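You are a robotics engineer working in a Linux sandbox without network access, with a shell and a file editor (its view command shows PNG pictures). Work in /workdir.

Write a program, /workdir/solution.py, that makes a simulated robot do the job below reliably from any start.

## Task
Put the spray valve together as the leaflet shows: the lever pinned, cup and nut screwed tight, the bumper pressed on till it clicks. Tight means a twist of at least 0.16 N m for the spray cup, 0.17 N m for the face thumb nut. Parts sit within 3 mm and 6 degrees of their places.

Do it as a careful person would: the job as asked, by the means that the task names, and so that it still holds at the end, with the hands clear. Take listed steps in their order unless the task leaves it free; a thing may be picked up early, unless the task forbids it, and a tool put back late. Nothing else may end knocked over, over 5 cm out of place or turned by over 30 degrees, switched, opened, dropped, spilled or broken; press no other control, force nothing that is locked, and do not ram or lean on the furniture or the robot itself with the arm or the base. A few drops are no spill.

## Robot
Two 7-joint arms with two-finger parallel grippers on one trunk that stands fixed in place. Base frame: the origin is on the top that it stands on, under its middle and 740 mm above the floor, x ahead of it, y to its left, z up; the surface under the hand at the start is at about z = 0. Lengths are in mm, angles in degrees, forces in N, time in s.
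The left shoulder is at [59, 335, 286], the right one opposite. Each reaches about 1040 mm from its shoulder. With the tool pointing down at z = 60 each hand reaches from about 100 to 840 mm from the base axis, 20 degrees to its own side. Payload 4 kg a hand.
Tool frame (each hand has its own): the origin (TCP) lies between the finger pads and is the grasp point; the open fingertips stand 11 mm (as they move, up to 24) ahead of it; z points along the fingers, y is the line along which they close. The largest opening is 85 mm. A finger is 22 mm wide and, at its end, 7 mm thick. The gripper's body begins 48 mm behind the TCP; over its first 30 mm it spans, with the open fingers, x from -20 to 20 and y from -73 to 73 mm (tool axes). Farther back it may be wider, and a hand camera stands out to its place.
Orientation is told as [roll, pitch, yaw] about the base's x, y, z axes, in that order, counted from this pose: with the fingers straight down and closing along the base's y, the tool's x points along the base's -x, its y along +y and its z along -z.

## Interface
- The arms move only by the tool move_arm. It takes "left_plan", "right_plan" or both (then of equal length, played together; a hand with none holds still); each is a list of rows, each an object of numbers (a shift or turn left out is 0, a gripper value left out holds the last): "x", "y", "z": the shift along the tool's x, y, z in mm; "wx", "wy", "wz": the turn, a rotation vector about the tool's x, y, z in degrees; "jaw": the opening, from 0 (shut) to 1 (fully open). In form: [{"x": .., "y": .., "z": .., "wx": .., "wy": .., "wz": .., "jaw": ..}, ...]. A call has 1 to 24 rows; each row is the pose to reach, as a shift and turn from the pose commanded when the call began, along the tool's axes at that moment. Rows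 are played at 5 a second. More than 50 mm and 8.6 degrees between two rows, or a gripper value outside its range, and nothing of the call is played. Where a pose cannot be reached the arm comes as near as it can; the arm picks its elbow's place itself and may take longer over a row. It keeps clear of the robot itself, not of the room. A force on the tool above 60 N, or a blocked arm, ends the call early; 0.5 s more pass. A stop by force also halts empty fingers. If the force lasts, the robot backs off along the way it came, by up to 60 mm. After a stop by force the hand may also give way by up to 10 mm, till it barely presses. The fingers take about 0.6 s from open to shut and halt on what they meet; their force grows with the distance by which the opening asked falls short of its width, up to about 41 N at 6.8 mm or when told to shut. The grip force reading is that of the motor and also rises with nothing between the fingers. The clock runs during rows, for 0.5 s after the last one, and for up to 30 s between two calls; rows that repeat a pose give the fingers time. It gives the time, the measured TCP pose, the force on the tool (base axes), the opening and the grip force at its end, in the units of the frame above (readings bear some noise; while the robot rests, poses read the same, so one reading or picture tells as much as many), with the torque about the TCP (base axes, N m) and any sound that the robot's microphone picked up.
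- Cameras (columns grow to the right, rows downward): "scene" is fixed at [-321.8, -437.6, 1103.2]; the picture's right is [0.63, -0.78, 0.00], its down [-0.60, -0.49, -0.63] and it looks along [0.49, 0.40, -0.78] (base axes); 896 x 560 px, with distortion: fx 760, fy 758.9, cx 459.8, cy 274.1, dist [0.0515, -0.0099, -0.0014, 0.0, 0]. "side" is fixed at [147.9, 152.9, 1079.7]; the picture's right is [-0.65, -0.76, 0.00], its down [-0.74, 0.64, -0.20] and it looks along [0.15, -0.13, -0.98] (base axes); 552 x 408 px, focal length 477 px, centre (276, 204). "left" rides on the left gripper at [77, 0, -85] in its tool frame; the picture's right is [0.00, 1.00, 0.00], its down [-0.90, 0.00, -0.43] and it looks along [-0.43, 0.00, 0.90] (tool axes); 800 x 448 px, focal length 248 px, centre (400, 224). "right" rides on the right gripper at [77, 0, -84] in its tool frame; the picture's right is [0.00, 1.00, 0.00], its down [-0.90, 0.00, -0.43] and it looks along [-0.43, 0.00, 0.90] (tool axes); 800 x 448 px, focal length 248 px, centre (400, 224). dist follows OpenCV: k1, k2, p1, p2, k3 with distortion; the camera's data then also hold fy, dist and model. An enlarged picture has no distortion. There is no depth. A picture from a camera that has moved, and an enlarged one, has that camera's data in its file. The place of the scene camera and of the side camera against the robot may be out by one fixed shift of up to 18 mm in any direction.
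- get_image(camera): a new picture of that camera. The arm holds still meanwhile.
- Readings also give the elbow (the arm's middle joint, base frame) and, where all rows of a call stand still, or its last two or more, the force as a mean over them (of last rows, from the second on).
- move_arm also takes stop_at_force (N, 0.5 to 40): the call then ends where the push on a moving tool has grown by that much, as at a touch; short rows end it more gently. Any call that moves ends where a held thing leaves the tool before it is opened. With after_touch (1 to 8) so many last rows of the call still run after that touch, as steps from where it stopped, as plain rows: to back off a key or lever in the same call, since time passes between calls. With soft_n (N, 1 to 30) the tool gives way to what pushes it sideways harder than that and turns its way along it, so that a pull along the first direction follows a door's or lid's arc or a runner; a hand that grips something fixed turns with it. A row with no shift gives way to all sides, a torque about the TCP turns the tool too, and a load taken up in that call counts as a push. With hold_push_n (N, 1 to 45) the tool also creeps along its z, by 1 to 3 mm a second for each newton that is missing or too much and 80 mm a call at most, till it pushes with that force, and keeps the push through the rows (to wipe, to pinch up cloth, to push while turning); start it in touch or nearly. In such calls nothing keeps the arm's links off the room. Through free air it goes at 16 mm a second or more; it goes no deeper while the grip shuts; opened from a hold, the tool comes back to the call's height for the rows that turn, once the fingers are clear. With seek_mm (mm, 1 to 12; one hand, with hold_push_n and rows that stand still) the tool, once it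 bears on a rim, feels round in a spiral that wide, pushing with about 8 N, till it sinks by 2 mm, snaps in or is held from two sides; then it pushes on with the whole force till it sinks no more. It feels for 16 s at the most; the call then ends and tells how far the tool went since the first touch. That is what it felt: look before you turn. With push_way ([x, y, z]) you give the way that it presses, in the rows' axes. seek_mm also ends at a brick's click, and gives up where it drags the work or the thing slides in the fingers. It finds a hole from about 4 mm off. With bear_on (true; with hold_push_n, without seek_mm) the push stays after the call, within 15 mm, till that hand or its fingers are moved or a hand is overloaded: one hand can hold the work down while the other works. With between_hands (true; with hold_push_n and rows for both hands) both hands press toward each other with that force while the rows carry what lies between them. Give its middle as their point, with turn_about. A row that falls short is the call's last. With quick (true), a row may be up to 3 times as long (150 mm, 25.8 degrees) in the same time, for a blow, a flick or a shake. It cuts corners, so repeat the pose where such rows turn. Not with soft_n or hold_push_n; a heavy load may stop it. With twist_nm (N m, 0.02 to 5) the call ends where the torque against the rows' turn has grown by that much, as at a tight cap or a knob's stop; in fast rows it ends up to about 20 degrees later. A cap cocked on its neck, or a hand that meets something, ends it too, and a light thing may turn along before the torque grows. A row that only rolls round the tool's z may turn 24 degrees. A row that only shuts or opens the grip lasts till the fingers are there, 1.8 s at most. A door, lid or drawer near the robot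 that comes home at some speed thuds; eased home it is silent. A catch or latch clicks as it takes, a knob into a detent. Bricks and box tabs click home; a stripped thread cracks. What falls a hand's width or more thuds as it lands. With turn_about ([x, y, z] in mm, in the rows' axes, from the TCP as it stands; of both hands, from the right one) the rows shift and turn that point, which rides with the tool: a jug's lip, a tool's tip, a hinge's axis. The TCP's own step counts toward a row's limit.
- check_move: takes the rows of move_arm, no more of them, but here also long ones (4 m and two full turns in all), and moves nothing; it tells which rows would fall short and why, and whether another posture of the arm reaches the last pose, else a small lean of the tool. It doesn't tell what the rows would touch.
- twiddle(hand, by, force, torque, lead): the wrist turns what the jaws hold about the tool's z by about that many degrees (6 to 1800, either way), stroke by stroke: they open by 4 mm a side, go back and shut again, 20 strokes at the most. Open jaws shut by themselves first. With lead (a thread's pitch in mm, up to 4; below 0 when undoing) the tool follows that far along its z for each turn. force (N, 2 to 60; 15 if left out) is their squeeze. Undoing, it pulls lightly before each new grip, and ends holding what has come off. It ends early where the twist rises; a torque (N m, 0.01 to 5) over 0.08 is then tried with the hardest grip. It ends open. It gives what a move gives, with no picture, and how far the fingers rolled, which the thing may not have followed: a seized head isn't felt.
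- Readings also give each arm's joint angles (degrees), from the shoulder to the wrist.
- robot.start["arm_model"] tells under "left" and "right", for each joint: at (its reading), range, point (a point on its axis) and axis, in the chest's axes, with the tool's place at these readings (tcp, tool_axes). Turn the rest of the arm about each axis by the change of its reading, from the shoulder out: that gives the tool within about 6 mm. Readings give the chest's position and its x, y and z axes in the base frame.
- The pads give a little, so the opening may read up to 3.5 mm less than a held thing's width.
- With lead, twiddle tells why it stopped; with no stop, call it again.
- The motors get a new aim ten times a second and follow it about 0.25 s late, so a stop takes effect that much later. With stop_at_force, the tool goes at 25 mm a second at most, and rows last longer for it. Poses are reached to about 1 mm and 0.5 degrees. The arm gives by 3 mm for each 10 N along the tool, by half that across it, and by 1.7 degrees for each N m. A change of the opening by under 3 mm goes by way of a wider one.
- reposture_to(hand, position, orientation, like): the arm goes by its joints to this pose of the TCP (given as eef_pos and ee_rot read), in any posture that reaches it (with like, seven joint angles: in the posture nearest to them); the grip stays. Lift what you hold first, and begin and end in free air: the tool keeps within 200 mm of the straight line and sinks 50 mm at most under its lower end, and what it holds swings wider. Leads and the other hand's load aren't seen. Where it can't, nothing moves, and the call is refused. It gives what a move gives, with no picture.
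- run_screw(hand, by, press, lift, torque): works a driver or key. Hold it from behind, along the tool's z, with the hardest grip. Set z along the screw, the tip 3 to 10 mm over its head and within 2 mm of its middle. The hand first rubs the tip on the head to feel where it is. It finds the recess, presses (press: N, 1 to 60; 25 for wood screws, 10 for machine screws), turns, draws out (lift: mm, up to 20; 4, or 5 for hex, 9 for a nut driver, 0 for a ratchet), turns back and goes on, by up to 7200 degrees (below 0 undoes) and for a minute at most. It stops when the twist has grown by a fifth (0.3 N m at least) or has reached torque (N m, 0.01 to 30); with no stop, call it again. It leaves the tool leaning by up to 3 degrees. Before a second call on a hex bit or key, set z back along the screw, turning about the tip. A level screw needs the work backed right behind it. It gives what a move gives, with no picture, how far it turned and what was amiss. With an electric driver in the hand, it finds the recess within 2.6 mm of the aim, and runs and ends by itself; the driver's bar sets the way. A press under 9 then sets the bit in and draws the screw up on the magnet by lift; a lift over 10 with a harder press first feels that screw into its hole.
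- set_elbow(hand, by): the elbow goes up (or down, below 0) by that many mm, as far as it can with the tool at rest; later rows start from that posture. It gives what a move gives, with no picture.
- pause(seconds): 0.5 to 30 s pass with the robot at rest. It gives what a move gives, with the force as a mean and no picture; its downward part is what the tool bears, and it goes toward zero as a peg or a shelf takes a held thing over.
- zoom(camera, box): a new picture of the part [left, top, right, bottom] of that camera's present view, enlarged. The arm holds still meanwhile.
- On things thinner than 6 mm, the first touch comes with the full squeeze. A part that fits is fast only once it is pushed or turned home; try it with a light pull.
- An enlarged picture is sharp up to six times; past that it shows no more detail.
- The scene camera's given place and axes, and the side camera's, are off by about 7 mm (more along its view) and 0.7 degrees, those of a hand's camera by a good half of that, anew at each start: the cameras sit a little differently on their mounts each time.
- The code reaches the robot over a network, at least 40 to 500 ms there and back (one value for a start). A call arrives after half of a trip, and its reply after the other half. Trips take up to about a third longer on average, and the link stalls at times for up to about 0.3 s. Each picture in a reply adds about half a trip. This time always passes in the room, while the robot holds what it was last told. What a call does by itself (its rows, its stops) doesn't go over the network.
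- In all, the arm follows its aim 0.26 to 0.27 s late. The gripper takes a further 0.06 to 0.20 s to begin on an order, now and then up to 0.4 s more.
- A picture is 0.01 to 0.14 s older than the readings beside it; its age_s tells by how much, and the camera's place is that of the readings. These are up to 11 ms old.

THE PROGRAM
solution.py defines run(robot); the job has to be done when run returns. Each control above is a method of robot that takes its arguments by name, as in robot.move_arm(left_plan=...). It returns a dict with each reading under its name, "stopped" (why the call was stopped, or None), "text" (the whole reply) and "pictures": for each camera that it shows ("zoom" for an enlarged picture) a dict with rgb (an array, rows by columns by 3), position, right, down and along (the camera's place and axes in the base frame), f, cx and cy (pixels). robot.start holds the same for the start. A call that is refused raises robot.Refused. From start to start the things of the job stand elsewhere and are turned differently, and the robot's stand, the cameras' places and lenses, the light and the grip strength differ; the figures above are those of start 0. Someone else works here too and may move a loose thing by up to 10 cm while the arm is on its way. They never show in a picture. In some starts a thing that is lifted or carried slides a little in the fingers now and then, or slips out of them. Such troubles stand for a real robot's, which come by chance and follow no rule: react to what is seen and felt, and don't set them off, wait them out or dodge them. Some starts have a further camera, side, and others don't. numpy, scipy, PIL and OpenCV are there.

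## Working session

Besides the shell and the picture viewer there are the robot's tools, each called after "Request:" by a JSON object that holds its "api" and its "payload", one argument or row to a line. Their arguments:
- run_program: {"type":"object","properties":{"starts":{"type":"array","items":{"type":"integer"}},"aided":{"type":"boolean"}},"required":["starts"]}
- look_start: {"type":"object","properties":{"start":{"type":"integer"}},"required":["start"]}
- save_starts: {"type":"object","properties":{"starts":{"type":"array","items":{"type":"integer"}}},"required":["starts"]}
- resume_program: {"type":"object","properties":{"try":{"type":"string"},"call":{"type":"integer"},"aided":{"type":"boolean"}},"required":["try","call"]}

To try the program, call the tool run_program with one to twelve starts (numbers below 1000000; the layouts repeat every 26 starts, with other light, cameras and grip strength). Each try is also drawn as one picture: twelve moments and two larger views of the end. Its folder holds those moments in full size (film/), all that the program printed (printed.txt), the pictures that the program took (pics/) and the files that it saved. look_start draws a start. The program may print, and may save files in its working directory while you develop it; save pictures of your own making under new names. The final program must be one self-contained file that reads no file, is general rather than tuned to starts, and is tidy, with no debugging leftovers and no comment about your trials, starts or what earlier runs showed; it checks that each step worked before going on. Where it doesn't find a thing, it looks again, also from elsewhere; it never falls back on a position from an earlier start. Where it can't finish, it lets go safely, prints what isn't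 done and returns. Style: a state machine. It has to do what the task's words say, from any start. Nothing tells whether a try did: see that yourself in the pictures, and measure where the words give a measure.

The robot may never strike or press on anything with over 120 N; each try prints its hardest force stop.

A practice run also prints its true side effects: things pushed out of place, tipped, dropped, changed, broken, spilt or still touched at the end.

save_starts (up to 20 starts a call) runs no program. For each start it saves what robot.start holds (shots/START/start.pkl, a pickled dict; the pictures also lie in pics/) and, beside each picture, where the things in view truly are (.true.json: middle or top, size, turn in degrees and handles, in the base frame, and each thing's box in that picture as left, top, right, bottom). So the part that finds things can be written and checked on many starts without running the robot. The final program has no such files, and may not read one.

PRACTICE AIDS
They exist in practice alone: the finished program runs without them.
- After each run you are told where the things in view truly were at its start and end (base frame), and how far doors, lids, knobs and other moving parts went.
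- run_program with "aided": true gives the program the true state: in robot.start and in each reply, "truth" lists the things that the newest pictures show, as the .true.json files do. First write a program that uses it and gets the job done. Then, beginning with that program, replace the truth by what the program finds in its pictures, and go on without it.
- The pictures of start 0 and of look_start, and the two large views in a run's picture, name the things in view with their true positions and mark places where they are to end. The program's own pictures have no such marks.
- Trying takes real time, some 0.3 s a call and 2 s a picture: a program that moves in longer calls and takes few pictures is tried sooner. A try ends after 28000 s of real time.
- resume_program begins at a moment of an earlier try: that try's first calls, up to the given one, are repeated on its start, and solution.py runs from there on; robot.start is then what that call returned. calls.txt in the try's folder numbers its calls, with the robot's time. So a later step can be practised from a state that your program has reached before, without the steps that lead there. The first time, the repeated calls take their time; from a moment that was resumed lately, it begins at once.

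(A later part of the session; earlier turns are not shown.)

```bash
cd /workdir; cat src/k_bench.py src/l_fetching.py src/m_places.py
```

```text
# --------------------------------------------------------------- the bench

LOOSE = (RING, LEVER, BUMPER, CUP, GASKET, FACE, CARTRIDGE, PIN, NUT, RESTRICTOR, STRAINER)
HEAD = Part("valve head", BODY.shape[1:])
# Where the left hand looks from (x, y, z and its camera's bearing), in turn; the right one mirrors it.
STATIONS = ((300, 230, 470, 180), (400, 120, 430, 0), (200, 90, 380, -50), (480, 440, 440, 180), (290, 560, 400, 10))
SURE, DOUBTFUL = 0.3, 0.17


class Sighting:
    """A part laid onto some views, and how well it fits them."""

    def __init__(self, part, T, views, spans, frame=None, scenery=()):
        frame = shift(*part.centre(T)) if frame is None else frame
        fit = Fit(part.shape, T, views, spans, frame, scenery, part.grain)
        self.pose, self.support = fit.pose, fit.support
        self.merit = fit.support * np.mean([likeness(part, fit.pose, view, scenery) for view in views])


class Bench:
    """What is known of the things on the table."""

    def __init__(self, room, hands):
        self.room, self.hands = room, hands
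        self.fixtures, self.places, self.fitted, self.mistakes = [], {}, {}, []
        self.cradles, self.fallen = {}, set()

    @property
    def body(self):
        return self.places[BODY]

    def assembly(self):
        """The body and the parts on it, each with its pose."""
        return [(BODY, self.body), *((part, self.body @ T) for part, T in self.fitted.items())]

    def in_hand(self):
        return [(hand.part, hand.pose @ hand.held) for hand in self.hands if hand.part]

    def scenery(self, *without):
        """What may hide a part near the body."""
        things = [(part.shape, T) for part, T in self.assembly() + self.in_hand() if part not in without]
        return things + [finger for hand in self.hands if hand.part for finger in fingers(hand.pose, hand.opening)]

    def note(self, part, T):
        self.places[part] = T
        things = self.assembly() if part is BODY else [(part, T)]
        self.room.things[part.name] = [solid for thing, U in things for solid in thing.solids(U)]

    def forget(self, part):
        self.places.pop(part, None)
        self.room.things.pop(part.name, None)

    def note_fitted(self, part, T):
        self.forget(part)
        self.fitted[part] = T
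        self.note(BODY, self.body)

    def note_loose(self, part, T=None):
        """A part is not on the body after all; T: where it is, if that is known."""
        self.fitted.pop(part, None)
        self.note(BODY, self.body)
        if T is not None:
            self.note(part, T)

    def tray_under(self, point):
        return next((T for part, T in self.fixtures if part is TRAY and np.all(np.abs(carry(inverse(T), point)[:2]) < [168, 128])), None)

    def level(self, part, point):
        """The height of what a part lies on at a point."""
        if part is BODY:
            return 0.0
        if BODY in self.places and np.all(np.abs(carry(inverse(self.body), point)[:2]) < BODY.high[:2]):
            return PLATE_TOP
        if self.tray_under(point) is None:
            return 0.0
        return part.levels[1] if norm((point - self.cradles.get(part, point))[:2]) < 12.0 else TRAY_FLOOR

    def note_cradle(self, part, T):
        tray = self.tray_under(T[:3, 3])
        if part in CRADLES and tray is not None:
            frame = placed(tray if part.round_about is Z else T, T[:3, 3] * [1, 1, 0])
            self.cradles[part] = T[:3, 3]
            self.room.things[part.name + " cradle"] = [block(frame, low, high) for low, high in CRADLES[part]]

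    # -- the whole table

    def views_from(self, station):
        views = []
        for hand in self.hands:
            T = placed(pointing(station[3]), station[:3])
            try:
                if station[1] < 200:
                    hand.other.make_way()
                hand.travel(T if hand.side == "left" else mirrored(T))
                views.append(hand.overlook())
            except Trouble as trouble:
                print(trouble)
        return views

    def find_fixtures(self, survey):
        for part, solids in ((LEAFLET, leaflet_solids), (TRAY, tray_solids), (TRAY, tray_solids)):
            if sum(other is part for other, _ in self.fixtures) < (2 if part is TRAY else 1):
                merit, T, _ = survey.find(part, self.within_reach, self.fixtures)
                if merit > 0.25:
                    self.fixtures.append((part, placed(T, T[:3, 3] * [1, 1, 0])))
                    self.room.things["%s %d" % (part.name, len(self.fixtures))] = solids(self.fixtures[-1][1])
        return len(self.fixtures) == 3

    @staticmethod
    def within_reach(places):
        return (places[:, 0] > -150.0) & (np.hypot(places[:, 0], places[:, 1]) < 900.0)

    def find_part(self, survey, part, known):
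        """The merit and the pose of a part's best sighting, set onto what it lies on."""
        def allowed(places):
            wrong = [np.linalg.norm(places[:, :2] - spot[:2], axis=1) < 6.0 for other, spot in self.mistakes if other is part]
            return self.within_reach(places) & (np.sum(wrong, axis=0) < 2)

        if part is BODY:
            whole = [piece.moved(T) for thing, T in [(BODY, np.eye(4)), *self.fitted.items()] for piece in thing.shape]
            merit, T, _ = survey.find(Part(BODY.name, whole, levels=(0.0,)), allowed, known)
            return merit, self.body if T is not None and BODY in self.places and max(apart(T, self.body)) < 4.0 else T
        best = survey.find(part, allowed, known)
        if len(part.rests) > 1 and best[0] < 0.5:
            best = max(best, survey.find(part, allowed, known, part.rests[1:]), key=lambda row: row[0] - 0.05 * (row is not best))
        merit, T, view = best
        if T is None:
            return merit, T
        sight = part.centre(T) - view.eye
        return merit, shift(*sight / sight[2] * (self.level(part, T[:3, 3]) - part.foot(T))) @ T

    def survey(self, needed):
        """Find all that lies about anew, from further stations too until the needed parts are found."""
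        held = [part for part, _ in self.in_hand()]
        merits = {part: 0.0 for part in (BODY, *LOOSE) if part not in self.fitted and part not in held}
        for station in STATIONS:
            survey = Survey(self.views_from(station))
            complete = self.find_fixtures(survey)
            for part in [part for part, merit in merits.items() if merit < SURE]:
                known = self.fixtures + self.in_hand() + (self.assembly() if merits.get(BODY, 0.0) >= SURE else [])
                known += [(other, self.places[other]) for other in LOOSE if merits.get(other, 0.0) >= SURE]
                merit, T = self.find_part(survey, part, known)
                if merit > max(merits[part], DOUBTFUL):
                    merits[part] = merit
                    self.note(part, T)
            if complete and all(merits.get(part, 1.0) >= SURE for part in needed):
                break
        for part in [part for part, merit in merits.items() if merit == 0.0]:
            self.forget(part)

    def free_spots(self, radius, without=()):
        """Places on the bare table with that much room round them, and the room that they have."""
        spots = np.array([(x, y, 8.0) for x in range(160, 601, 15) for y in range(-390, 391, 15)])
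        rooms = clearance(spots[:, None], self.room.solids(("table", *without)), radius + 45.0) - radius
        return spots[rooms > 0] * [1, 1, 0], rooms[rooms > 0]

    # -- close up

    def sight(self, part, T, views, spans, frame=None, scenery=(), least=DOUBTFUL):
        sighting = Sighting(part, T, views, spans, frame, scenery)
        if sighting.merit < least:
            raise Trouble("the %s is not seen where it should be" % part.name)
        return sighting.pose

    def sight_loose(self, part, views):
        """Set right the place of a part that lies about; one that has fallen may lean or be reversed."""
        T = self.places[part]
        swivel = part.has_yaw(T) * np.clip(400.0 / part.radius, 6.0, 10.0)
        frame = shift(*part.centre(T)) @ turn(Z, bearing(T[:3, 0]))
        pitch = 6.0 * (part.round_about is X and part.foot(T) < 7.0)
        scenery = self.scenery(part) if part is not BODY else ()
        if T[2, 2] < 0.9 and part.round_about is Z:
            self.fallen.add(part)
        best = Sighting(part, T, views, [6, 6, 4 * (part is not BODY), 0, pitch, swivel], frame, scenery)
        if part is not BODY and (part in self.fallen or best.merit < SURE):
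            for start in [best.pose, T] + [part.reversed(T)] * (part is NUT):
                leaning = Sighting(part, start, views, [5, 5, 4, 10, 10, swivel], frame, scenery)
                best = leaning if leaning.merit > 1.2 * best.merit else best
        if best.merit < (0.25 if part is BODY else DOUBTFUL):
            self.mistakes.append((part, part.centre(T)))
            raise Trouble("the %s is not seen where it should be" % part.name)
        T, level = best.pose, self.level(part, best.pose[:3, 3])
        if 0.1 < abs(part.foot(T) - level) < 2.0:
            T = Sighting(part, raised(T, level - part.foot(T)), views, [1.5, 1.5, 0, 0, 0, swivel / 4], scenery=scenery).pose
        self.note(part, self.right_way_up(part, T, views))

    def right_way_up(self, part, T, views):
        return part.reversed(T) if part in MARKS and part in self.fallen and seems_reversed(part, T, views) else T

    def sight_valve(self, views):
        """Set the body's place right by the look of its head, or of the cup once that is on it."""
        top, body = CUP if CUP in self.fitted else HEAD, raised(self.body, -self.body[2, 3])
        T = body @ self.fitted.get(top, np.eye(4))
        seen = self.sight(top, T, views, [4, 4, 1.5 * (len(views) > 1), 0, 0, 3.0 * (top is HEAD)], shift(*body[:3, 3] + 160.0 * Z),
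                          self.scenery(BODY if top is HEAD else top), 0.22)
        self.note(BODY, seen @ inverse(T) @ body)

    def sight_held(self, hand, views):
        """Set right how the part lies in the fingers, in which it may have slid or turned."""
        part, T = hand.part, hand.pose @ hand.held
        frame, scenery = hand.pose @ shift(*tip(part) - 5.0 * Z), self.scenery(part)
        swing_span = min(2.0, 90.0 / part.radius)
        best = Sighting(part, T, views, [*[0.6 * len(views)] * 3, 1.0, swing_span, 1.0], frame, scenery)
        for pitches, gain in (((0.0,), 1.1), ((-10.0, 10.0, -22.0, 22.0), 1.15)):
            for pitch in pitches:
                wide = Sighting(part, about(frame, turn(Y, pitch)) @ T, views, [5, 1, 5, 2, 6, 2], frame, scenery)
                best = wide if wide.merit > gain * best.merit else best
            if best.merit > SURE:
                break
        if best.merit < DOUBTFUL:
            raise Trouble("the %s is not seen in the fingers" % part.name)
        hand.held = inverse(hand.pose) @ self.right_way_up(part, best.pose, views)


# ---------------------------------------------------------------- fetching
# A way is a list of tool poses; for a given grip, ways(grip) tells those by which the part can be put to its use.

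Plan = collections.namedtuple("Plan", "cost hand place grip opening")


class NoGrip(Trouble):
    """A part cannot be taken as it lies."""


def hover(part, place, tool):
    """The tool raised till its fingers are well above a part."""
    return raised(tool, carry(place, part.skin)[:, 2].max() - carry(tool, tip(part))[2] + 32.0)


class Fetcher:
    """Takes parts up with grips that suit their use, and sets them down."""

    def __init__(self, bench):
        self.bench, self.room, self.hands = bench, bench.room, bench.hands

    def best_way(self, hand, part, ways):
        """The cost and the poses of the way that suits a hand best."""
        solids = self.room.solids((BODY.name, part.name, "stand")) + hand.other.solids(parked=True)
        return min([(np.inf, None), *((hand.cost(way, WIDTHS[part], solids), way) for way in ways)], key=lambda row: row[0])

    def plan(self, part, grips, ways, hands, least_room):
        """The cheapest of the grips that leave the fingers enough room."""
        T = self.bench.places[part]
        solids = self.room.solids((part.name, "stand", part.name + " cradle" if part.round_about is X else ""))
        best, costs = Plan(np.inf, *[None] * 4), {}
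        for penalty, place, grip, opening in sorted(grips(part, T), key=lambda row: row[0]):
            if penalty >= best.cost:
                break
            tool, skin = place @ grip, np.vstack([hand_skin(opening), hand_skin(WIDTHS[part])])
            tips = carry(tool, skin[skin[:, 2] > -60.0])
            room, room_above = clearance(np.array([tips, tips + 4.0 * Z]), solids, 6.0)
            for hand in hands if room >= least_room else ():
                use, reach = (hand, grip[:3, :3].round(2).tobytes()), (hand, tool[:3, :3].round(2).tobytes(), opening)
                if use not in costs:
                    costs[use] = self.best_way(hand, part, ways(grip))[0] if ways else 0.0
                if reach not in costs and costs[use] < best.cost:
                    costs[reach] = hand.cost([hover(part, place, tool), tool], opening, solids + hand.other.solids(parked=True))
                cost = penalty + 6.0 * (6.0 - room_above) + costs[use] + costs.get(reach, np.inf)
                if cost < best.cost:
                    best = Plan(cost, hand, place, grip, opening)
        if best.hand is None:
            raise NoGrip("no grip suits the %s as it lies" % part.name)
        return best

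    def take(self, part, ways, hands, grips=working_grips):
        """Shut one of the hands on a part."""
        if part not in self.bench.places:
            raise Trouble("the %s has not been found" % part.name)
        _, hand, place, grip, opening = self.plan(part, grips, ways, hands, -1.5)
        hand.other.make_way()
        above = hover(part, place, place @ grip)
        self.bench.sight_loose(part, hand.look_twice(carry(place, part.skin), hand.aside(above), above, opening))
        _, hand, place, grip, opening = self.plan(part, grips, ways, [hand], 1.0)
        tool, above = place @ grip, hover(part, place, place @ grip)
        hand.travel(above, opening)
        hand.way_out = [above]
        hand.approach(raised(tool, 8.0), 5.0, 4.0)
        hand.trim(raised(tool, 8.0), Z, 0.6)
        hand.slide((tool - hand.pose)[2, 3] * Z, 1.5, stop_at_force=4.0)
        if (hand.pose - tool)[2, 3] > 2.5:
            raise Trouble("the fingers have met something at the %s" % part.name)
        self.bench.sight(part, place, [hand.look(carry(place, part.skin))], [1.5, 1.5, 0, 0, 0, 0], least=0.1)
        hand.grip(part, shift(*(inverse(hand.pose) @ tool)[:3, 3] * [1, 0, 1]) @ inverse(grip))
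        self.bench.forget(part)
        return hand

    def lift(self, part, ways, hands, grips=working_grips):
        hand = self.take(part, ways, hands, grips)
        hand.withdraw()
        return hand

    def fetch(self, part, ways, hands):
        """The hand that then holds the part; where no grip will do at once, the part is first moved to a better place."""
        for hand in self.hands:
            if hand.part is part and hand in hands and self.best_way(hand, part, ways(inverse(hand.held)))[1]:
                return hand
            if hand.part is part or hand.part and hand in hands:
                self.put_down(hand)
        try:
            return self.lift(part, ways, hands)
        except NoGrip:
            self.set_aside(part)
            return self.lift(part, ways, hands)

    def setting_ways(self, part, grip):
        """Ways to set a part down at the best free spots."""
        spots, rooms = self.bench.free_spots(part.radius + 12.0, (part.name,))
        spots = spots[np.argsort(0.1 * np.linalg.norm(spots - [330.0, 0.0, 0.0], axis=1) - np.minimum(rooms, 45.0))]
        return [[raised(tool, 45.0), tool] for spot in spots[:40:13] for yaw in range(0, 360, 45)
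                for tool in [shift(*spot) @ turn(Z, yaw) @ rest_for(part, grip) @ grip]]

    def set_aside(self, part):
        hands = [hand for hand in self.hands if not hand.part]
        self.put_down(self.lift(part, functools.partial(self.setting_ways, part), hands, moving_grips))

    def put_down(self, hand):
        part = hand.part
        way = self.best_way(hand, part, self.setting_ways(part, inverse(hand.held)))[1]
        if way is None:
            raise Trouble("there is no place to set the %s down" % part.name)
        hand.other.make_way()
        hand.travel(way[0])
        self.set_down(hand, way[1])

    def set_down(self, hand, tool):
        """Lower what the hand holds till the table bears it, and let go."""
        part = hand.part
        hand.way_out = [hover(part, tool @ hand.held, tool)]
        hand.approach(raised(tool, 8.0), 8.0)
        hand.line(raised(tool, -3.0), 1.5, stop_at_force=2.5)
        place = hand.pose @ hand.held
        hand.release(WIDTHS[part] + 14.0)
        self.bench.note(part, raised(place, -part.foot(place)))
        hand.withdraw()


# ------------------------------------------------------- places on the body

def lever_pose(gap, angle):
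    """The lever with its eye a gap before the hinge, swung out from hanging by an angle."""
    return shift(*HINGE + gap * X) @ turn(Y, -angle) @ pose(np.stack([Z, -X, -Y], 1), 0.0) @ inverse(LEVER_EYE)


# For the parts that go on from above: the height of their foot as they meet the valve, once they are in, and at home.
HEIGHTS = {STRAINER: (SPIGOT_TOP, 176.5, 156.0), RESTRICTOR: (SPIGOT_TOP, 177.5, 170.0), CUP: (SPIGOT_TOP, 175.0, 168.0),
           GASKET: (195.5, 194.5, 186.6), FACE: (213.7, 195.0, 192.5), NUT: (213.7, 211.8, 203.8), BUMPER: (195.5, 193.0, 184.0)}
HOMES = {RING: shift(z=21.5), CARTRIDGE: shift(22.0, 0.0, BORE[2]) @ turn(Z, 180.0), LEVER: lever_pose(0.0, 0.0),
         PIN: shift(*HINGE - 6.3 * Y) @ turn(Z, 90.0), **{part: shift(z=heights[2]) for part, heights in HEIGHTS.items()}}
PITCHES = {CUP: 1.35, NUT: 1.1}
TWIST = 0.25
FIRST_TURN = 90.0
LEVER_SWING = 60.0

# The ring snakes down past the hinge and the valve's bore: its centre, the bearing of its grip and its two tilts.
RING_WAY = [shift(x, y, z) @ turn(Z, grip - 90.0) @ turn(X, -roll) @ turn(Y, pitch) for x, y, z, grip, roll, pitch in (
    (14.5, 0, 215, 105, 0, 0), (14.5, 0, 160, 105, 0, 0), (13.5, 1, 146, 107, 2, 2), (5, 6, 134, 114, 8, 2),
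    (6, 4, 107, 113, 19, 2), (5, 7, 90, 119, 15, 5), (-3, 8, 80, 145, 8, 7), (-4, 4, 42, 145, 6, 10), (0, 0, 32, 145, 3, 10))]
# For the parts that go in sideways: how the shut fingers stand at their back end, and how far behind it they wait.
PUSHERS = {CARTRIDGE: (reaching(pointing(0.0, 35.0), [11.0, 0.0, tip_reach(0.0)], CARTRIDGE.low * X), 34.0),
           PIN: (reaching(pointing(0.0), [11.0, 0.0, tip_reach(0.0)], PIN.low * X - 5.5 * Z), 18.0)}


def pushing(part, body, gap):
    return body @ HOMES[part] @ shift(x=-gap) @ PUSHERS[part][0]


def hanging_way(body, tool):
    """The tool's poses while it lets the pinned lever down."""
    hinge, pads = body @ shift(*HINGE), shift(z=16.0)
    return [about(hinge, turn(Y, (LEVER_SWING - 8.0) * share)) @ tool @ about(pads, turn(Y, -25.0 * min(1.0, 1.5 * share)))
            for share in np.linspace(0.0, 1.0, 14)[1:]]


def fitting_ways(part, body, grip):
    """The ways by which a part that is held so can be put onto the body."""
    home = body @ HOMES[part]
    if part is RING:
        return [[body @ (T if grip[1, 3] > 0 else mirrored(T)) @ grip for T in RING_WAY]]
    if part is CARTRIDGE:
        return [[home @ shift(x=-48.0) @ grip, home @ shift(x=-7.0) @ grip, pushing(part, body, 0.0)]]
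    if part is PIN:
        return [[home @ shift(-38.0, 0.0, 38.0) @ grip, home @ shift(x=-9.0) @ grip]]
    if part is LEVER:
        tools = [body @ lever_pose(gap, LEVER_SWING) @ grip for gap in (40.0, 0.0)]
        return [tools + hanging_way(body, tools[1])[6::6]]
    turns = (0.0, FIRST_TURN / 2, FIRST_TURN) if part in PITCHES and grip[2, 2] < -0.95 else (0.0,)
    return [[body @ shift(z=HEIGHTS[part][0] + lift) @ turn(Z, yaw - by) @ grip for lift, by in ((45, 0), *((0, by) for by in turns))]
            for yaw in range(0, 360, 30)]


def dragging_ways(start, goal):
    """The body's ways over the table, with their penalties; it tips least when drawn along its own y."""
    step = (goal - start)[:3, 3]
    for yaw in (bearing(start[:3, 0]), bearing(step) + 90.0, bearing(step) - 90.0):
        stops = [start, placed(turn(Z, yaw), start[:3, 3]), placed(turn(Z, yaw), goal[:3, 3]), goal]
        way = [T for A, B in zip(stops, stops[1:]) if max(apart(A, B)) > 0.5 for T in blend(A, B, 7.0, 6.0)]
        yield len(way) + 40.0 * bool(way) + 1.5 * abs(step @ heading(yaw)), way


PLATE = box_skin([-75.0, -60.0, 1.0], [75.0, 60.0, 18.0], 12.0)
```

```bash
cd /workdir; cat src/h_parts.py src/j_grips.py src/d_room.py; cat tools/dev.py; cat tools/mk.sh
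```

```text
# ------------------------------------------------------------------- parts

class Part:
    """A thing to be found. rests: the ways it can lie, as turns of its frame; the first is the usual one."""

    def __init__(self, name, shape, rests=(np.eye(4),), round_about=None, levels=(0.0, 4.0), yaws=(-180.0, 180.0), grain=0.25):
        self.name, self.shape, self.round_about, self.levels, self.yaws = name, shape, round_about, levels, yaws
        self.outlines = [carry(piece.pose, piece.skin()) for piece in shape]
        self.skin, self.hulls = np.vstack(self.outlines), self.outlines
        self.low, self.high = self.skin.min(0), self.skin.max(0)
        self.middle = (self.low + self.high) / 2
        self.radius = float(np.linalg.norm(self.skin - self.middle, axis=1).max())
        self.grain = np.clip(self.radius / 110.0, grain, 0.6)
        self.rests = [raised(R, -self.foot(R)) for R in rests]

    def foot(self, T):
        return float(carry(T, self.skin)[:, 2].min())

    def centre(self, T):
        return carry(T, self.middle)

    def has_yaw(self, T):
        """Whether turning it about the vertical changes its look."""
        return self.round_about is None or abs(T[2, :3] @ self.round_about) < 0.9

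    def resting(self, up):
        """The part on the table at the origin, with a direction of its own frame turned up."""
        R = swing(up, Z)
        return shift(*-self.centre(R)[:2], -self.foot(R)) @ R

    def reversed(self, T):
        return T @ about(shift(*self.middle), UPSIDE_DOWN)

    def solids(self, T):
        if self.round_about is Z:
            return [post(T, outline[:, 0].max(), outline[:, 2].min(), outline[:, 2].max()) for outline in self.outlines]
        return [block(T, outline.min(0), outline.max(0)) for outline in self.outlines]


def bar(a, b, width, height, weight=1.0):
    a, b = np.array(a), np.array(b)
    aside = unit(b - a)[::-1] * [-1, 1] * width / 2
    return Prism([a - aside, b - aside, b + aside, a + aside], -height / 2, height / 2, weight=weight)


def sheet_lines(*lines):
    return Wire([carry(shift(z=5.0) @ turn(Y, 30.0), [(0, a, b), (0, c, d)]) for a, b, c, d in lines])


HINGE, BORE = np.array([38.0, 0.0, 158.0]), np.array([26.0, 0.0, 130.6])
PLATE_TOP, SPIGOT_TOP = 18.5, 179.8
LEVER_EYE = shift(52.4, 9.2)
UPRIGHT, UPSIDE_DOWN, LYING = np.eye(4), turn(Y, 180.0), turn(Y, 90.0)

LEAFLET = Part("leaflet", [sheet_lines(
    (-210, -1, 210, -1), (-200, 5, 200, 5), (-200, 94, 200, 94), *((y, 5, y, 94) for y in (-200, -41, 120, 200)),
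    (-163, 10, -77, 10), (-163, 81, -77, 81), (-163, 10, -163, 81), (-77, 10, -77, 81))], levels=(4.0,), yaws=(-12.0, 12.0))
LEAFLET.hulls = [np.array([(x, y, z) for x, z in ((0, 0), (155, 270)) for y in (-210, 210)])]
TRAY = Part("tray", [painted("grey", brick([-170, -130, 0], [170, 130, 13]))], levels=(0.0,), yaws=(-90.0, 90.0))
BODY = Part("valve body", [
    brick([-74.5, -59.8, 0], [74.5, 59.8, PLATE_TOP]),
    painted("black", Lathe([(0, 28, 0), (14.8, 28, 0.3), (14.8, 115, 0), (0, 115, 0)])),
    brick([-14.5, -14.5, 115], [1, 14.5, 147], weight=0.2), brick([-14.5, -14.5, 147], [14.5, 14.5, 156.5], weight=0.2),
    Lathe([(9, 156, 0), (13.4, 156, 0), (13.4, 168, 0.5), (9, 168, 0)], weight=0.5),
    painted("brass", Lathe([(7.1, 166, 0), (10.9, 166, 0), (10.9, 168, 1), (10.9, 179.3, 1.5), (7.1, 179.7, 1.5)], weight=1.5)),
    Lathe([(7.2, 2, 0), (14.9, 2, 0), (14.9, 25.3, 1), (7.2, 25.7, 1)], shift(z=BORE[2]) @ ALONG_X),
    *(tube(3.8, 7.7, y, y + 3.6, shift(*HINGE) @ ALONG_Y) for y in (-12.3, 8.7)),
    *(brick([14, y, 151.8], [32, y + 3.6, 164.2], weight=0.6) for y in (-12.3, 8.7))], levels=(0.0,))
RING = Part("hold-open ring", [Hoop(38.9, 2.3)], round_about=Z, levels=(0.0, 12.0))
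CARTRIDGE = Part("valve cartridge", [
    Lathe([(0, -18, 0), (3.8, -18, 0.5), (4.5, -17.3, 0), (4.5, -12, 0), (0, -12, 0)], ALONG_X, 0.6),
    painted("brass", Prism(polygon(6, 18.0), -12, -4, ALONG_X @ turn(Z, 30.0))),
    painted("brass", Lathe([(0, -4, 0), (6.9, -4, 0.5), (6.9, 7.8, 0.7), (6.9, 9.7, 0.7), (6.9, 17, 0), (5.9, 18, 1),
                            (0, 18, 0)], ALONG_X))], round_about=X, levels=(0.0, 10.0))
PIN = Part("pivot pin", [
    painted("black", Prism(polygon(8, 15.5), -23.7, -6, ALONG_X)),
    Lathe([(0, -6, 0), (3, -6, 0.5), (3, 21, 0), (1.85, 24.1, 1), (0, 24.1, 0)], ALONG_X)], round_about=X, levels=(0.0, 10.0))
LEVER = Part("squeeze lever", [
    painted("green", bar((-59.9, -12.6), (-9.9, -8.7), 9.7, 15.4)), bar((-9.9, -8.7), (16.1, 3.5), 4.3, 14.0, 0.7),
    bar((16.1, 3.5), (49.3, 4.0), 4.3, 14.0, 0.7), tube(3.2, 8.0, -7.5, 7.5, LEVER_EYE)],
    (UPRIGHT, turn(X, 180.0)), levels=(0.0, 12.0))
STRAINER = Part("mesh strainer", [
    painted("brass", tube(0, 6.5, 0, 1.8, weight=0.5)), Lathe([(5.5, 1.8, 0), (6.3, 1.8, 0.1), (6.3, 11.7, 0), (5.5, 11.7, 0)]),
    painted("brass", Lathe([(5, 11.7, 0), (6.55, 11.7, 0.3), (6.55, 13.4, 1), (5, 13.4, 1)]))], (UPRIGHT, LYING), Z)
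RESTRICTOR = Part("flow restrictor", [painted("orange", tube(1.5, 6.4, 0, 9.6))], (UPRIGHT, LYING), Z)
CUP = Part("spray cup", [
    Lathe([(11.5, 0, 0.5), (15, 0, 0.5), (15, 12.4, 0), (26.85, 12.4, 0.5), (26.85, 15.3, 1), (24, 15.3, 0), (24, 27.5, 1),
           (21.15, 27.5, 1), (21.15, 18.6, 0.4), (0, 18.6, 0), (0, 12, 0), (11.5, 12, 0)]),
    painted("brass", Lathe([(0, 18.6, 0), (2.9, 18.6, 0), (2.9, 44.9, 1), (2.1, 45.7, 1), (0, 45.7, 0)]))],
    (UPRIGHT, turn(Y, 103.0), turn(Y, 140.0)), Z)
GASKET = Part("face gasket", [painted("red", tube(14, 19.95, 0, 5.3))], round_about=Z, levels=(0.0, 12.0))
FACE = Part("spray face", [painted("white", Lathe([(3.4, 0, 1), (19.85, 0, 0.5), (19.85, 11.2, 1), (3.4, 11.2, 2.5)]))],
            (UPRIGHT, LYING), Z)
NUT = Part("face thumb nut", [painted("brass", Lathe([(3.3, 0, 1), (8, 0, 0.5), (8, 5.1, 0), (12, 5.1, 1), (12, 16, 1),
                                                      (3.3, 16, 1)]))], (UPRIGHT, LYING, turn(Y, 52.0), UPSIDE_DOWN), Z)
BUMPER = Part("rubber bumper", [painted("green", tube(24.2, 28.4, 0, 22.0))], (UPRIGHT, LYING), Z, grain=0.6)
# The tops of these parts are dark on one circle and bright on another; their bottoms are bright on both.
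MARKS = {FACE: (16.3, 12.0), STRAINER: (4.2, 5.7)}


# ------------------------------------------------------------------- grips
# A grip is (penalty, the part's pose, the tool's pose in the part's frame, the opening to come with).

WIDTHS = {BODY: 29.9, RING: 6.5, CARTRIDGE: 21.0, PIN: 15.6, LEVER: 9.9, STRAINER: 13.2, RESTRICTOR: 12.8, CUP: 53.3,
          GASKET: 38.8, FACE: 39.5, NUT: 24.3, BUMPER: 58.7}
# Where the fingertips stand above the foot of a round part, and how much higher they may.
TIP_HEIGHTS = {STRAINER: (7.5, 1.5), RESTRICTOR: (4.5, 1.0), CUP: (8.0, 2.5), GASKET: (2.3, 0.0), FACE: (6.0, 1.0),
               NUT: (6.5, 4.0), BUMPER: (7.0, 6.0)}
# From where to where along its axis a round part is widest.
WAISTS = {STRAINER: (0.0, 13.4), RESTRICTOR: (0.0, 9.6), CUP: (12.4, 15.3), GASKET: (0.0, 5.3), FACE: (0.0, 11.2),
          NUT: (5.1, 16.0), BUMPER: (0.0, 22.0)}
# What a part lies on in its tray, as corners of blocks round its middle.
CRADLES = {RING: [([-48, y - 3.5, 0], [48, y + 3.5, 12]) for y in (-18, 18)],
           GASKET: [([-27, y - 3, 0], [27, y + 3, 12]) for y in (-12, 12)],
           LEVER: [([x - 4, -30, 0], [x + 4, 30, 12]) for x in (-42, 38)],
           PIN: [([-30, -13, 0], [20, 13, 18])], CARTRIDGE: [([-8, -11, 0], [14, 11, 20])]}


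def tip(part, x=0.0):
    """A point of the fingers' front edge while they hold a part."""
    return np.array([x, 0.0, tip_reach(WIDTHS[part])])


RING_GRIP = reaching(pointing(180.0, 45.0), tip(RING, -11.0), [0.0, 38.9, -8.3])
# The pin and the cartridge are taken clear of the posts of their cradles; the rows give the lean and the rear corner.
CARTRIDGE_GRIPS, PIN_GRIPS = ([(penalty, reaching(pointing(0.0, lean), tip(part, -11.0), [x, 0.0, z])) for penalty, lean, x, z in rows]
                              for part, rows in ((CARTRIDGE, ((0, 35, -22.3, -12.3), (40, 28, -25.0, -11.3), (30, 45, -16.5, -11.0))),
                                                 (PIN, ((0, 0, -18.5, -5.5), (20, -10, -18.5, -2.5), (45, -20, -18.5, 1.0)))))
LEVER_GRIPS = [turn(X, 90.0 - 90.0 * side) @ reaching(pointing(4.5 * side), tip(LEVER), [-37.5, -10.8 * side, -6.0])
               for side in (1, -1)]
BODY_GRIPS = [placed(pointing(camera), 140.0 * Z) for camera in (0.0, 180.0)]


def leaned(part, grip, lean):
    """An upright grip with the tool leaning about the line along which the fingers close; they reach as low as before."""
    return grip @ shift(x=11.0 * lean / 45.0) @ about(shift(*tip(part, -11.0 * np.sign(lean))), turn(Y, lean))


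def upright_grips(part, T, leans):
    """Grips on a round part that stands, from all sides; a small one may sit off the middle of the pads."""
    (height, spare), width = TIP_HEIGHTS[part], WIDTHS[part]
    asides = (0.0, -4.0, 4.0, -8.0, 8.0) if width < 20.0 else (0.0, -3.0, 3.0)
    grips = [(15.0 * lift + 8.0 * abs(aside) + 3.0 * abs(lean),
              leaned(part, reaching(pointing(0.0), tip(part, aside), (height + lift - min(abs(lean) / 10.0, height - 2.3)) * Z), lean))
             for lift in np.unique([0.0, spare]) for lean in leans for aside in (asides if abs(lean) < 10.0 else (0.0,))]
    return [(penalty + extra, T @ turn(Z, yaw), grip, width + gap)
            for yaw in range(0, 360, 10) for penalty, grip in grips for gap, extra in ((16.0, 0.0), (7.0, 30.0))]


def fallen_grips(part, T, lowest):
    """Grips on a round part that has fallen over; the fingers stay above a height on its axis."""
    waist, tilt = np.linspace(*WAISTS[part], 15)[:, None] * Z, np.degrees(np.arccos(np.clip(T[2, 2], -1.0, 1.0)))
    grips = []
    for slant, camera, depth, aside in itertools.product(range(45, 181, 15), (0.0, 180.0), (6.0, 3.0, 0.0, -3.0), range(-15, 16, 3)):
        grip = reaching(pointing(180.0, slant) @ turn(Z, camera), tip(part, aside) - depth * Z, waist.mean(0))
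        x, _, z = (carry(inverse(grip), waist) - tip(part)).T
        cover = np.mean((np.abs(x) < 10.5) & (z < -0.5))
        clear = carry(grip, [tip(part, -11.0), tip(part, 11.0)])[:, 2].min() >= lowest
        if clear and cover > 0.3 and abs(slant - tilt) < 50.0:
            grips.append((0.5 * abs(slant - tilt) + 60.0 * (1.0 - cover) + 0.1 * camera + 3.0 * (6.0 - depth) + abs(aside), grip))
    yaws = range(0, 360, 30) if tilt > 170.0 else (bearing(T[2, :3]),)
    return [(penalty, T @ turn(Z, yaw), grip, WIDTHS[part] + 12.0) for yaw in yaws for penalty, grip in grips]


def lying_grips(part, T, grips, lifts):
    """Grips on a long part, also a little higher up and with the fingers less open."""
    up = np.sign(T[2, 2])
    return [(penalty + 15.0 * lift + extra, T, raised(grip, up * lift), WIDTHS[part] + gap)
            for penalty, grip in grips for lift in lifts for gap, extra in ((13.0, 0.0), (7.0, 30.0))]


def working_grips(part, T):
    """The grips with which a part that lies so can be put straight into its place."""
    if part is BODY:
        return [(0.0, T, grip, WIDTHS[part] + 25.0) for grip in BODY_GRIPS]
    if part is LEVER:
        return lying_grips(part, T, [(-5.0 * lean, leaned(part, LEVER_GRIPS[int(T[2, 2] < 0)], lean)) for lean in (0.0, -5.0, -10.0)],
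                           (0.0, 2.0, 4.0))
    if part.round_about is X:
        return lying_grips(part, T, PIN_GRIPS if part is PIN else CARTRIDGE_GRIPS, (0.0, 1.5, 3.0))
    if part is RING:
        return [(15.0 * lift, T @ turn(Z, yaw), raised(grip, lift), WIDTHS[part] + 7.5) for yaw in range(0, 360, 10)
                for grip in (RING_GRIP, mirrored(RING_GRIP)) for lift in (0.0, 2.0, 4.5, 7.0)]
    return upright_grips(part, T, (0.0, -7.0, 7.0)) if T[2, 2] > 0.9 else fallen_grips(part, T, TIP_HEIGHTS[part][0])


def moving_grips(part, T):
    """Further grips, which will do for moving a part to a better place."""
    leans = (0.0, -15.0, 15.0, -30.0, 30.0, -45.0, 45.0)
    if part in TIP_HEIGHTS:
        return upright_grips(part, T, leans) if T[2, 2] > 0.9 else fallen_grips(part, T, -4.0)
    if part is LEVER or part.round_about is X:
        grip = LEVER_GRIPS[int(T[2, 2] < 0)] if part is LEVER else reaching(pointing(0.0), tip(part), [-7.5, 0.0, -5.5])
        grips = [(2.0 * abs(lean), leaned(part, grip @ turn(Z, by), lean)) for by in (0.0, 180.0) for lean in leans[:5]
                 if part is not PIN or lean * (90.0 - by) <= 0.0]
        return lying_grips(part, T, grips, (0.0, 1.5))
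    return working_grips(part, T)


def rest_for(part, grip):
    """How a part that is held so is best set down; a round one as near to upright as the tool allows."""
    back = -grip[:3, 2]
    if part.round_about is not Z:
        return part.resting(np.sign(back[2]) * Z)
    ups = [R[2, 2] * Z + abs(R[2, 0]) * unit(back * [1, 1, 0]) for R in part.rests]
    return part.resting(max(ups, key=lambda up: up[2] + 9.0 * min(up @ back - 0.6, 0.0)))


# --------------------------------------------------------------- clearance

FULL_OPENING = 85.0
TRAY_FLOOR = 4.0


def tip_reach(opening):
    """How far the fingertips stand ahead of the TCP."""
    return 24.3 - 57.15 + np.sqrt(57.15 ** 2 - (opening / 2 - 5.6) ** 2)


def spaced(corners, spacing):
    corners = np.asarray(corners, float)
    return np.vstack([np.linspace(a, b, int(norm(b - a) / spacing) + 2) for a, b in zip(corners, corners[1:])])


def box_skin(low, high, spacing=9.0):
    axes = [np.linspace(a, b, int((b - a) / spacing) + 2) for a, b in zip(low, high)]
    points = np.stack(np.meshgrid(*axes), -1).reshape(-1, 3)
    return points[np.any((points == low) | (points == high), 1)]


def tube_skin(radius, first, last, spacing=14.0):
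    return np.array([radius * heading(a) + z * Z for z in np.arange(first, last, spacing) for a in range(0, 360, 18)])


HAND_BACK = np.vstack([
    box_skin([-30, -42, -100], [30, 42, -66]), tube_skin(40, -170, -95), tube_skin(47, -355, -170, 20.0),
    box_skin([-55, -15, -120], [-32, 15, -84]), box_skin([63, -17, -114], [97, 17, -82]),
    box_skin([32, -46, -166], [78, 46, -138], 14.0)])


@functools.lru_cache(maxsize=64)
def hand_skin(opening):
    """Points on the hand's surface, in the tool frame."""
    inner, tip = opening / 2, tip_reach(opening)
    spread = opening / FULL_OPENING
    finger = spaced([(inner, tip - 37), (inner, tip), (inner + 8.5, tip), (inner + 8.5, tip - 6),
                     (inner + 13, tip - 10), (inner + 14, tip - 30)], 3.0)
    links = spaced([(inner + 1, tip - 40), (inner + 18, tip - 37), (inner + 33, tip - 49),
                    (63 + 12 * spread, -60 - 22 * spread), (56 + 14 * spread, -72 - 22 * spread), (40, -92)], 5.0)
    palm = spaced([(0, -48), (inner + 1, min(tip - 40, -48))], 6.0)
    half = [(x, y, z) for outline, xs in ((finger, np.linspace(-11, 11, 5)), (links, np.linspace(-16, 16, 5)),
                                          (palm, (-20, 0, 20))) for x in xs for y, z in outline]
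    return np.vstack([half, np.array(half) * [1, -1, 1], HAND_BACK])


def solid(T, half, corner=0.0, coat=0.0):
    """A box round a pose as a row of numbers; it is widened by a round corner, and all over by a coat."""
    reach = np.abs(T[:3, :3]) @ np.add(half, [corner, corner, 0.0]) + coat
    return np.concatenate([T[:3, 3] - reach, T[:3, 3] + reach, inverse(T)[:3].ravel(), half, [corner, coat]])


def block(T, low, high):
    return solid(T @ shift(*np.add(low, high) / 2), np.subtract(high, low) / 2)


def post(T, radius, bottom, top):
    return solid(T @ shift(z=(bottom + top) / 2), [0.0, 0.0, (top - bottom) / 2], radius)


def ball(centre, radius):
    return solid(shift(*centre), np.zeros(3), coat=radius)


def clearance(points, solids, most=30.0):
    """For each set of points, the least distance to the solids, if that is less than most."""
    flat, rows = points.reshape(-1, 3), np.reshape(solids, (-1, 23))
    least = np.full(len(flat), most)
    for row in rows[np.all((rows[:, :3] < flat.max(0) + most) & (rows[:, 3:6] > flat.min(0) - most), 1)]:
        near = np.flatnonzero(np.all((flat > row[:3] - most) & (flat < row[3:6] + most), 1))
        x, y, z = (np.abs(carry(row[6:18].reshape(3, 4), flat[near])) - row[18:21]).T
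        aside = np.hypot(np.maximum(x, 0), np.maximum(y, 0)) + np.minimum(np.maximum(x, y), 0) - row[21]
        distance = np.hypot(np.maximum(aside, 0), np.maximum(z, 0)) + np.minimum(np.maximum(aside, z), 0) - row[22]
        least[near] = np.minimum(least[near], distance)
    return least.reshape(points.shape[:-1]).min(-1)


def tray_solids(T):
    rims = [block(T, [-170, y - 2, 0], [170, y + 2, 14]) for y in (-128, 128)]
    rims += [block(T, [x - 2, -130, 0], [x + 2, 130, 14]) for x in (-168, 168)]
    return rims + [block(T, [-170, -130, 0], [170, 130, TRAY_FLOOR])]


def leaflet_solids(T):
    """T: the middle of the front foot, x pointing into the leaflet."""
    return [block(T @ turn(Y, 30.0), [-3, -213, -10], [50, 213, 312]), block(T, [150, -213, 0], [200, 213, 268])]


class Room:
    """What stands about, by name."""

    def __init__(self):
        self.things = {"table": [block(np.eye(4), [-2000, -2000, -500], [2000, 2000, 0])],
                       "trunk": [post(np.eye(4), 58, 0, 125), block(np.eye(4), [-110, -45, 115], [100, 45, 150]),
                                 post(np.eye(4), 32, 0, 1500), post(shift(60, 330), 60, 0, 340),
                                 post(shift(60, -330), 60, 0, 340)]}

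    def solids(self, without=()):
        return [solid for name, solids in self.things.items() if name not in without for solid in solids]


# ---- development aids (not part of the final program)
import time as _time, pickle as _pickle, os as _os, json as _json
np.set_printoptions(suppress=True, precision=2, linewidth=220)
TRUTH, _count, _job = {}, [0], [None]
_plain_call = Link.call
_say = print


def print(*words):
    line = " ".join(map(str, words))
    with open("log.txt", "a") as f:
        f.write(line + "\n")
    if line.startswith(("Not done", "The spray")):
        _say(line[:60])


_ALL = {p.name: p for p in (LEAFLET, TRAY, BODY, HEAD, *LOOSE)}


def _note_truth(reply):
    for t in reply.get("truth") or []:
        TRUTH[t["name"].split()[-1]] = dict(t, at=_count[0])


def _f(v, d=1):
    return "[" + ",".join("%.*f" % (d, x) for x in v) + "]"


def _logged_call(self, name, **arguments):
    t0 = _time.time()
    _count[0] += 1
    try:
        reply = _plain_call(self, name, **arguments)
    except self.robot.Refused as e:
        print("#%d %s REFUSED %s %s" % (_count[0], name, " ".join(_f(arguments[k], 0) for k in ("position", "orientation", "like") if k in arguments), str(e)[:200]))
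        _count[0] -= 1
        raise
    _note_truth(reply)
    side = arguments.get("hand") or arguments.get("camera") or ("left" if "left_plan" in arguments else "right")
    opts = " ".join("%s=%s" % (k[:9], _f(v) if isinstance(v, list) else v) for k, v in arguments.items() if not k.endswith("_plan") and k not in ("hand", "camera", "like", "box", "position", "orientation"))
    if name == "check_move":
        print("#%d check %s" % (_count[0], reply["text"][:400].replace("\n", " | ")))
    elif name in ("get_image", "zoom"):
        print("#%d %s %s" % (_count[0], name, side))
    else:
        r = self.readings
        n = len(arguments.get(side + "_plan", []))
        print("#%d %s %s%s %s p=%s r=%s F=%s w=%.1f q=%s t=%.0f (%.0fs)%s" % (
            _count[0], name.replace("move_arm", "mv").replace("reposture_to", "rp"), side[0], n or "", opts, _f(r[side + "_eef_pos"]), _f(r[side + "_ee_rot"], 0), _f(r[side + "_contact_force"]),
            r[side + "_gripper_width"], _f(r[side + "_joint angles"], 0), r["time_s"], _time.time() - t0,
            " STOP: %s" % reply["stopped"].split("; the commanded")[0][:150] if reply["stopped"] else ""))
        known = ("time_s", "left_", "right_", "chest", "left joints", "right joints", "truth", "stops so far", "stopped")
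        extra = [l for l in reply["text"].split("\n") if l.strip() and not l.startswith(known)]
        if extra: print("    TEXT:", " | ".join(extra)[:400])
    return reply


Link.call = _logged_call
_plain_sighting = Sighting.__init__
_plain_zoom = Hand.zoom


def _zoom(self, box):
    view = _plain_zoom(self, box)
    view.number, view.side = _count[0], self.side
    return view


Hand.zoom = _zoom


def _sighting(self, part, T, views, spans, frame=None, scenery=(), *more, **named):
    t0 = _time.process_time()
    _plain_sighting(self, part, T, views, spans, frame, scenery, *more, **named)
    key = "body" if part is HEAD else part.name.split()[-1]
    t = TRUTH.get(key)
    note = ""
    if t and t["at"] >= views[0].number:
        c = self.pose[:3, 3] + 90 * Z if key == "body" else part.centre(self.pose)
        note = " err=%s tilt=%s" % (_f(c - t["centre"]), t["tilt"])
        if key == "body": note += " dyaw=%.1f" % wrap(bearing(self.pose[:3, 0]) - t["yaw"])
    d = inverse(T) @ self.pose
    print("  SEE %s %s sp=%s sup=%.2f merit=%.2f moved=%s/%s%s (%.1fs)" % (key, [v.number for v in views], _f(spans, 0), self.support, self.merit, _f(part.centre(self.pose) - part.centre(T)), _f(turn_vector(d)), note, _time.process_time() - t0))
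    with open("sights.pkl", "ab") as f:
        _pickle.dump(dict(part=part.name, start=T, pose=self.pose, spans=spans, frame=frame, merit=self.merit, truth=t,
                          views=[(v.number, v.side, v.pose, v.opening) for v in views],
                          scenery=[(next((p.name for p in _ALL.values() if p.shape is s), "finger"), U) for s, U in scenery]), f)


Sighting.__init__ = _sighting
_plain_find = Bench.find_part


def _find_part(self, survey, part, known):
    merit, T = _plain_find(self, survey, part, known)
    t = TRUTH.get(part.name.split()[-1])
    if merit < 0.35 or t and T is not None and norm(part.centre(T)[:2] - t["centre"][:2]) > 4:
        print("  FIND %s %.2f %s truth %s" % (part.name, merit, None if T is None else _f(part.centre(T), 0), t and (t["centre"], t["tilt"])))
    return merit, T


Bench.find_part = _find_part
_plain_plan = Fetcher.plan


def _plan(self, part, *a):
    t0 = _time.process_time()
    p = _plain_plan(self, part, *a)
    print("  PLAN %s %s cost=%.0f cam=%.0f open=%.0f tcp=%s (%.1fs)" % (part.name, p.hand.side, p.cost, bearing((p.place @ p.grip)[:3, 0]), p.opening, _f((p.place @ p.grip)[:3, 3]), _time.process_time() - t0))
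    return p


Fetcher.plan = _plan
_plain_enter = Job.enter


def _enter(self, state):
    if state != "choose":
        b = self.bench
        name = lambda p: p and p.name
        _pickle.dump(dict(state=state, part=name(self.part), done=[p.name for p in self.done], worker=self.worker.side, holder=self.holder and self.holder.side,
                          hands=[(h.correction, h.bias, h.aim, name(h.part), h.held, h.width, h.way_out) for h in self.hands],
                          fixtures=[(p.name, T) for p, T in b.fixtures], places={p.name: T for p, T in b.places.items()},
                          fitted={p.name: T for p, T in b.fitted.items()}, things=self.room.things,
                          start=_START[0], count=_count[0]), open("state_%d.pkl" % _count[0], "wb"))
        line = ""
        if "body" in TRUTH and b.fitted:
            t = TRUTH["body"]
            B = shift(*t["centre"][:2]) @ turn(Z, t["yaw"])
            line = " ".join("%s%s/%d" % (k[:4], _f(carry(inverse(B), TRUTH[k]["centre"]), 0), TRUTH[k]["tilt"]) for k in [p.name.split()[-1] for p in b.fitted][-2:] if k in TRUTH)
        print("STATE %s %s call=%d t=%.0f real=%.0f %s" % (state, name(self.part), _count[0], self.link.readings["time_s"], _time.time() - _T0[0], line))
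    if _STOP[0] and _STOP[0](self, state):
        return "end"
    return _plain_enter(self, state)


Job.enter = _enter
_START, _T0, _STOP = [None], [0.0], [None]


def run(robot):
    _T0[0] = _time.time()
    conf = _json.load(open("/workdir/tmp/conf.json"))
    if conf.get("stop"):
        _STOP[0] = eval("lambda job, state: " + conf["stop"])
    if "arm_model" in robot.start and robot.start["time_s"] < 1.0:
        _START[0] = {"arm_model": robot.start["arm_model"], "chest position": robot.start["chest position"]}
        _note_truth(robot.start)
        return Job(robot).run()
    s = _pickle.load(open(conf["resume"], "rb"))
    _START[0], _count[0] = s["start"], s["count"]
    robot.start = {**robot.start, **s["start"], "pictures": _pickle.load(open("/workdir/shots/0/start.pkl", "rb"))["pictures"]}
    job = Job(robot)
    hand = {h.side: h for h in job.hands}
    job.part, job.done, job.worker, job.holder = _ALL.get(s["part"]), {_ALL[n] for n in s["done"]}, hand[s["worker"]], hand.get(s["holder"])
    for h, row in zip(job.hands, s["hands"]):
        h.correction, h.bias, h.aim, name, h.held, h.width, h.way_out = row
        h.part = _ALL.get(name)
    b = job.bench
    b.fixtures = [(_ALL[n], T) for n, T in s["fixtures"]]
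    b.places, b.fitted = ({_ALL[n]: T for n, T in s[k].items()} for k in ("places", "fitted"))
    job.room.things = s["things"]
    job.run(conf.get("state") or s["state"])
#!/bin/bash
# usage: [EXP=file] mk.sh [stop expression] [resume pickle] [state] -> solution.py made of src + dev
cd /workdir; cat src/[a-z]_*.py tools/dev.py $EXP > solution.py; python -m py_compile solution.py
python -c "import json,sys; a=sys.argv[1:]+['']*3; json.dump({'stop':a[0],'resume':a[1] and '/workdir/'+a[1],'state':a[2]},open('/workdir/tmp/conf.json','w'))" "$@"
```

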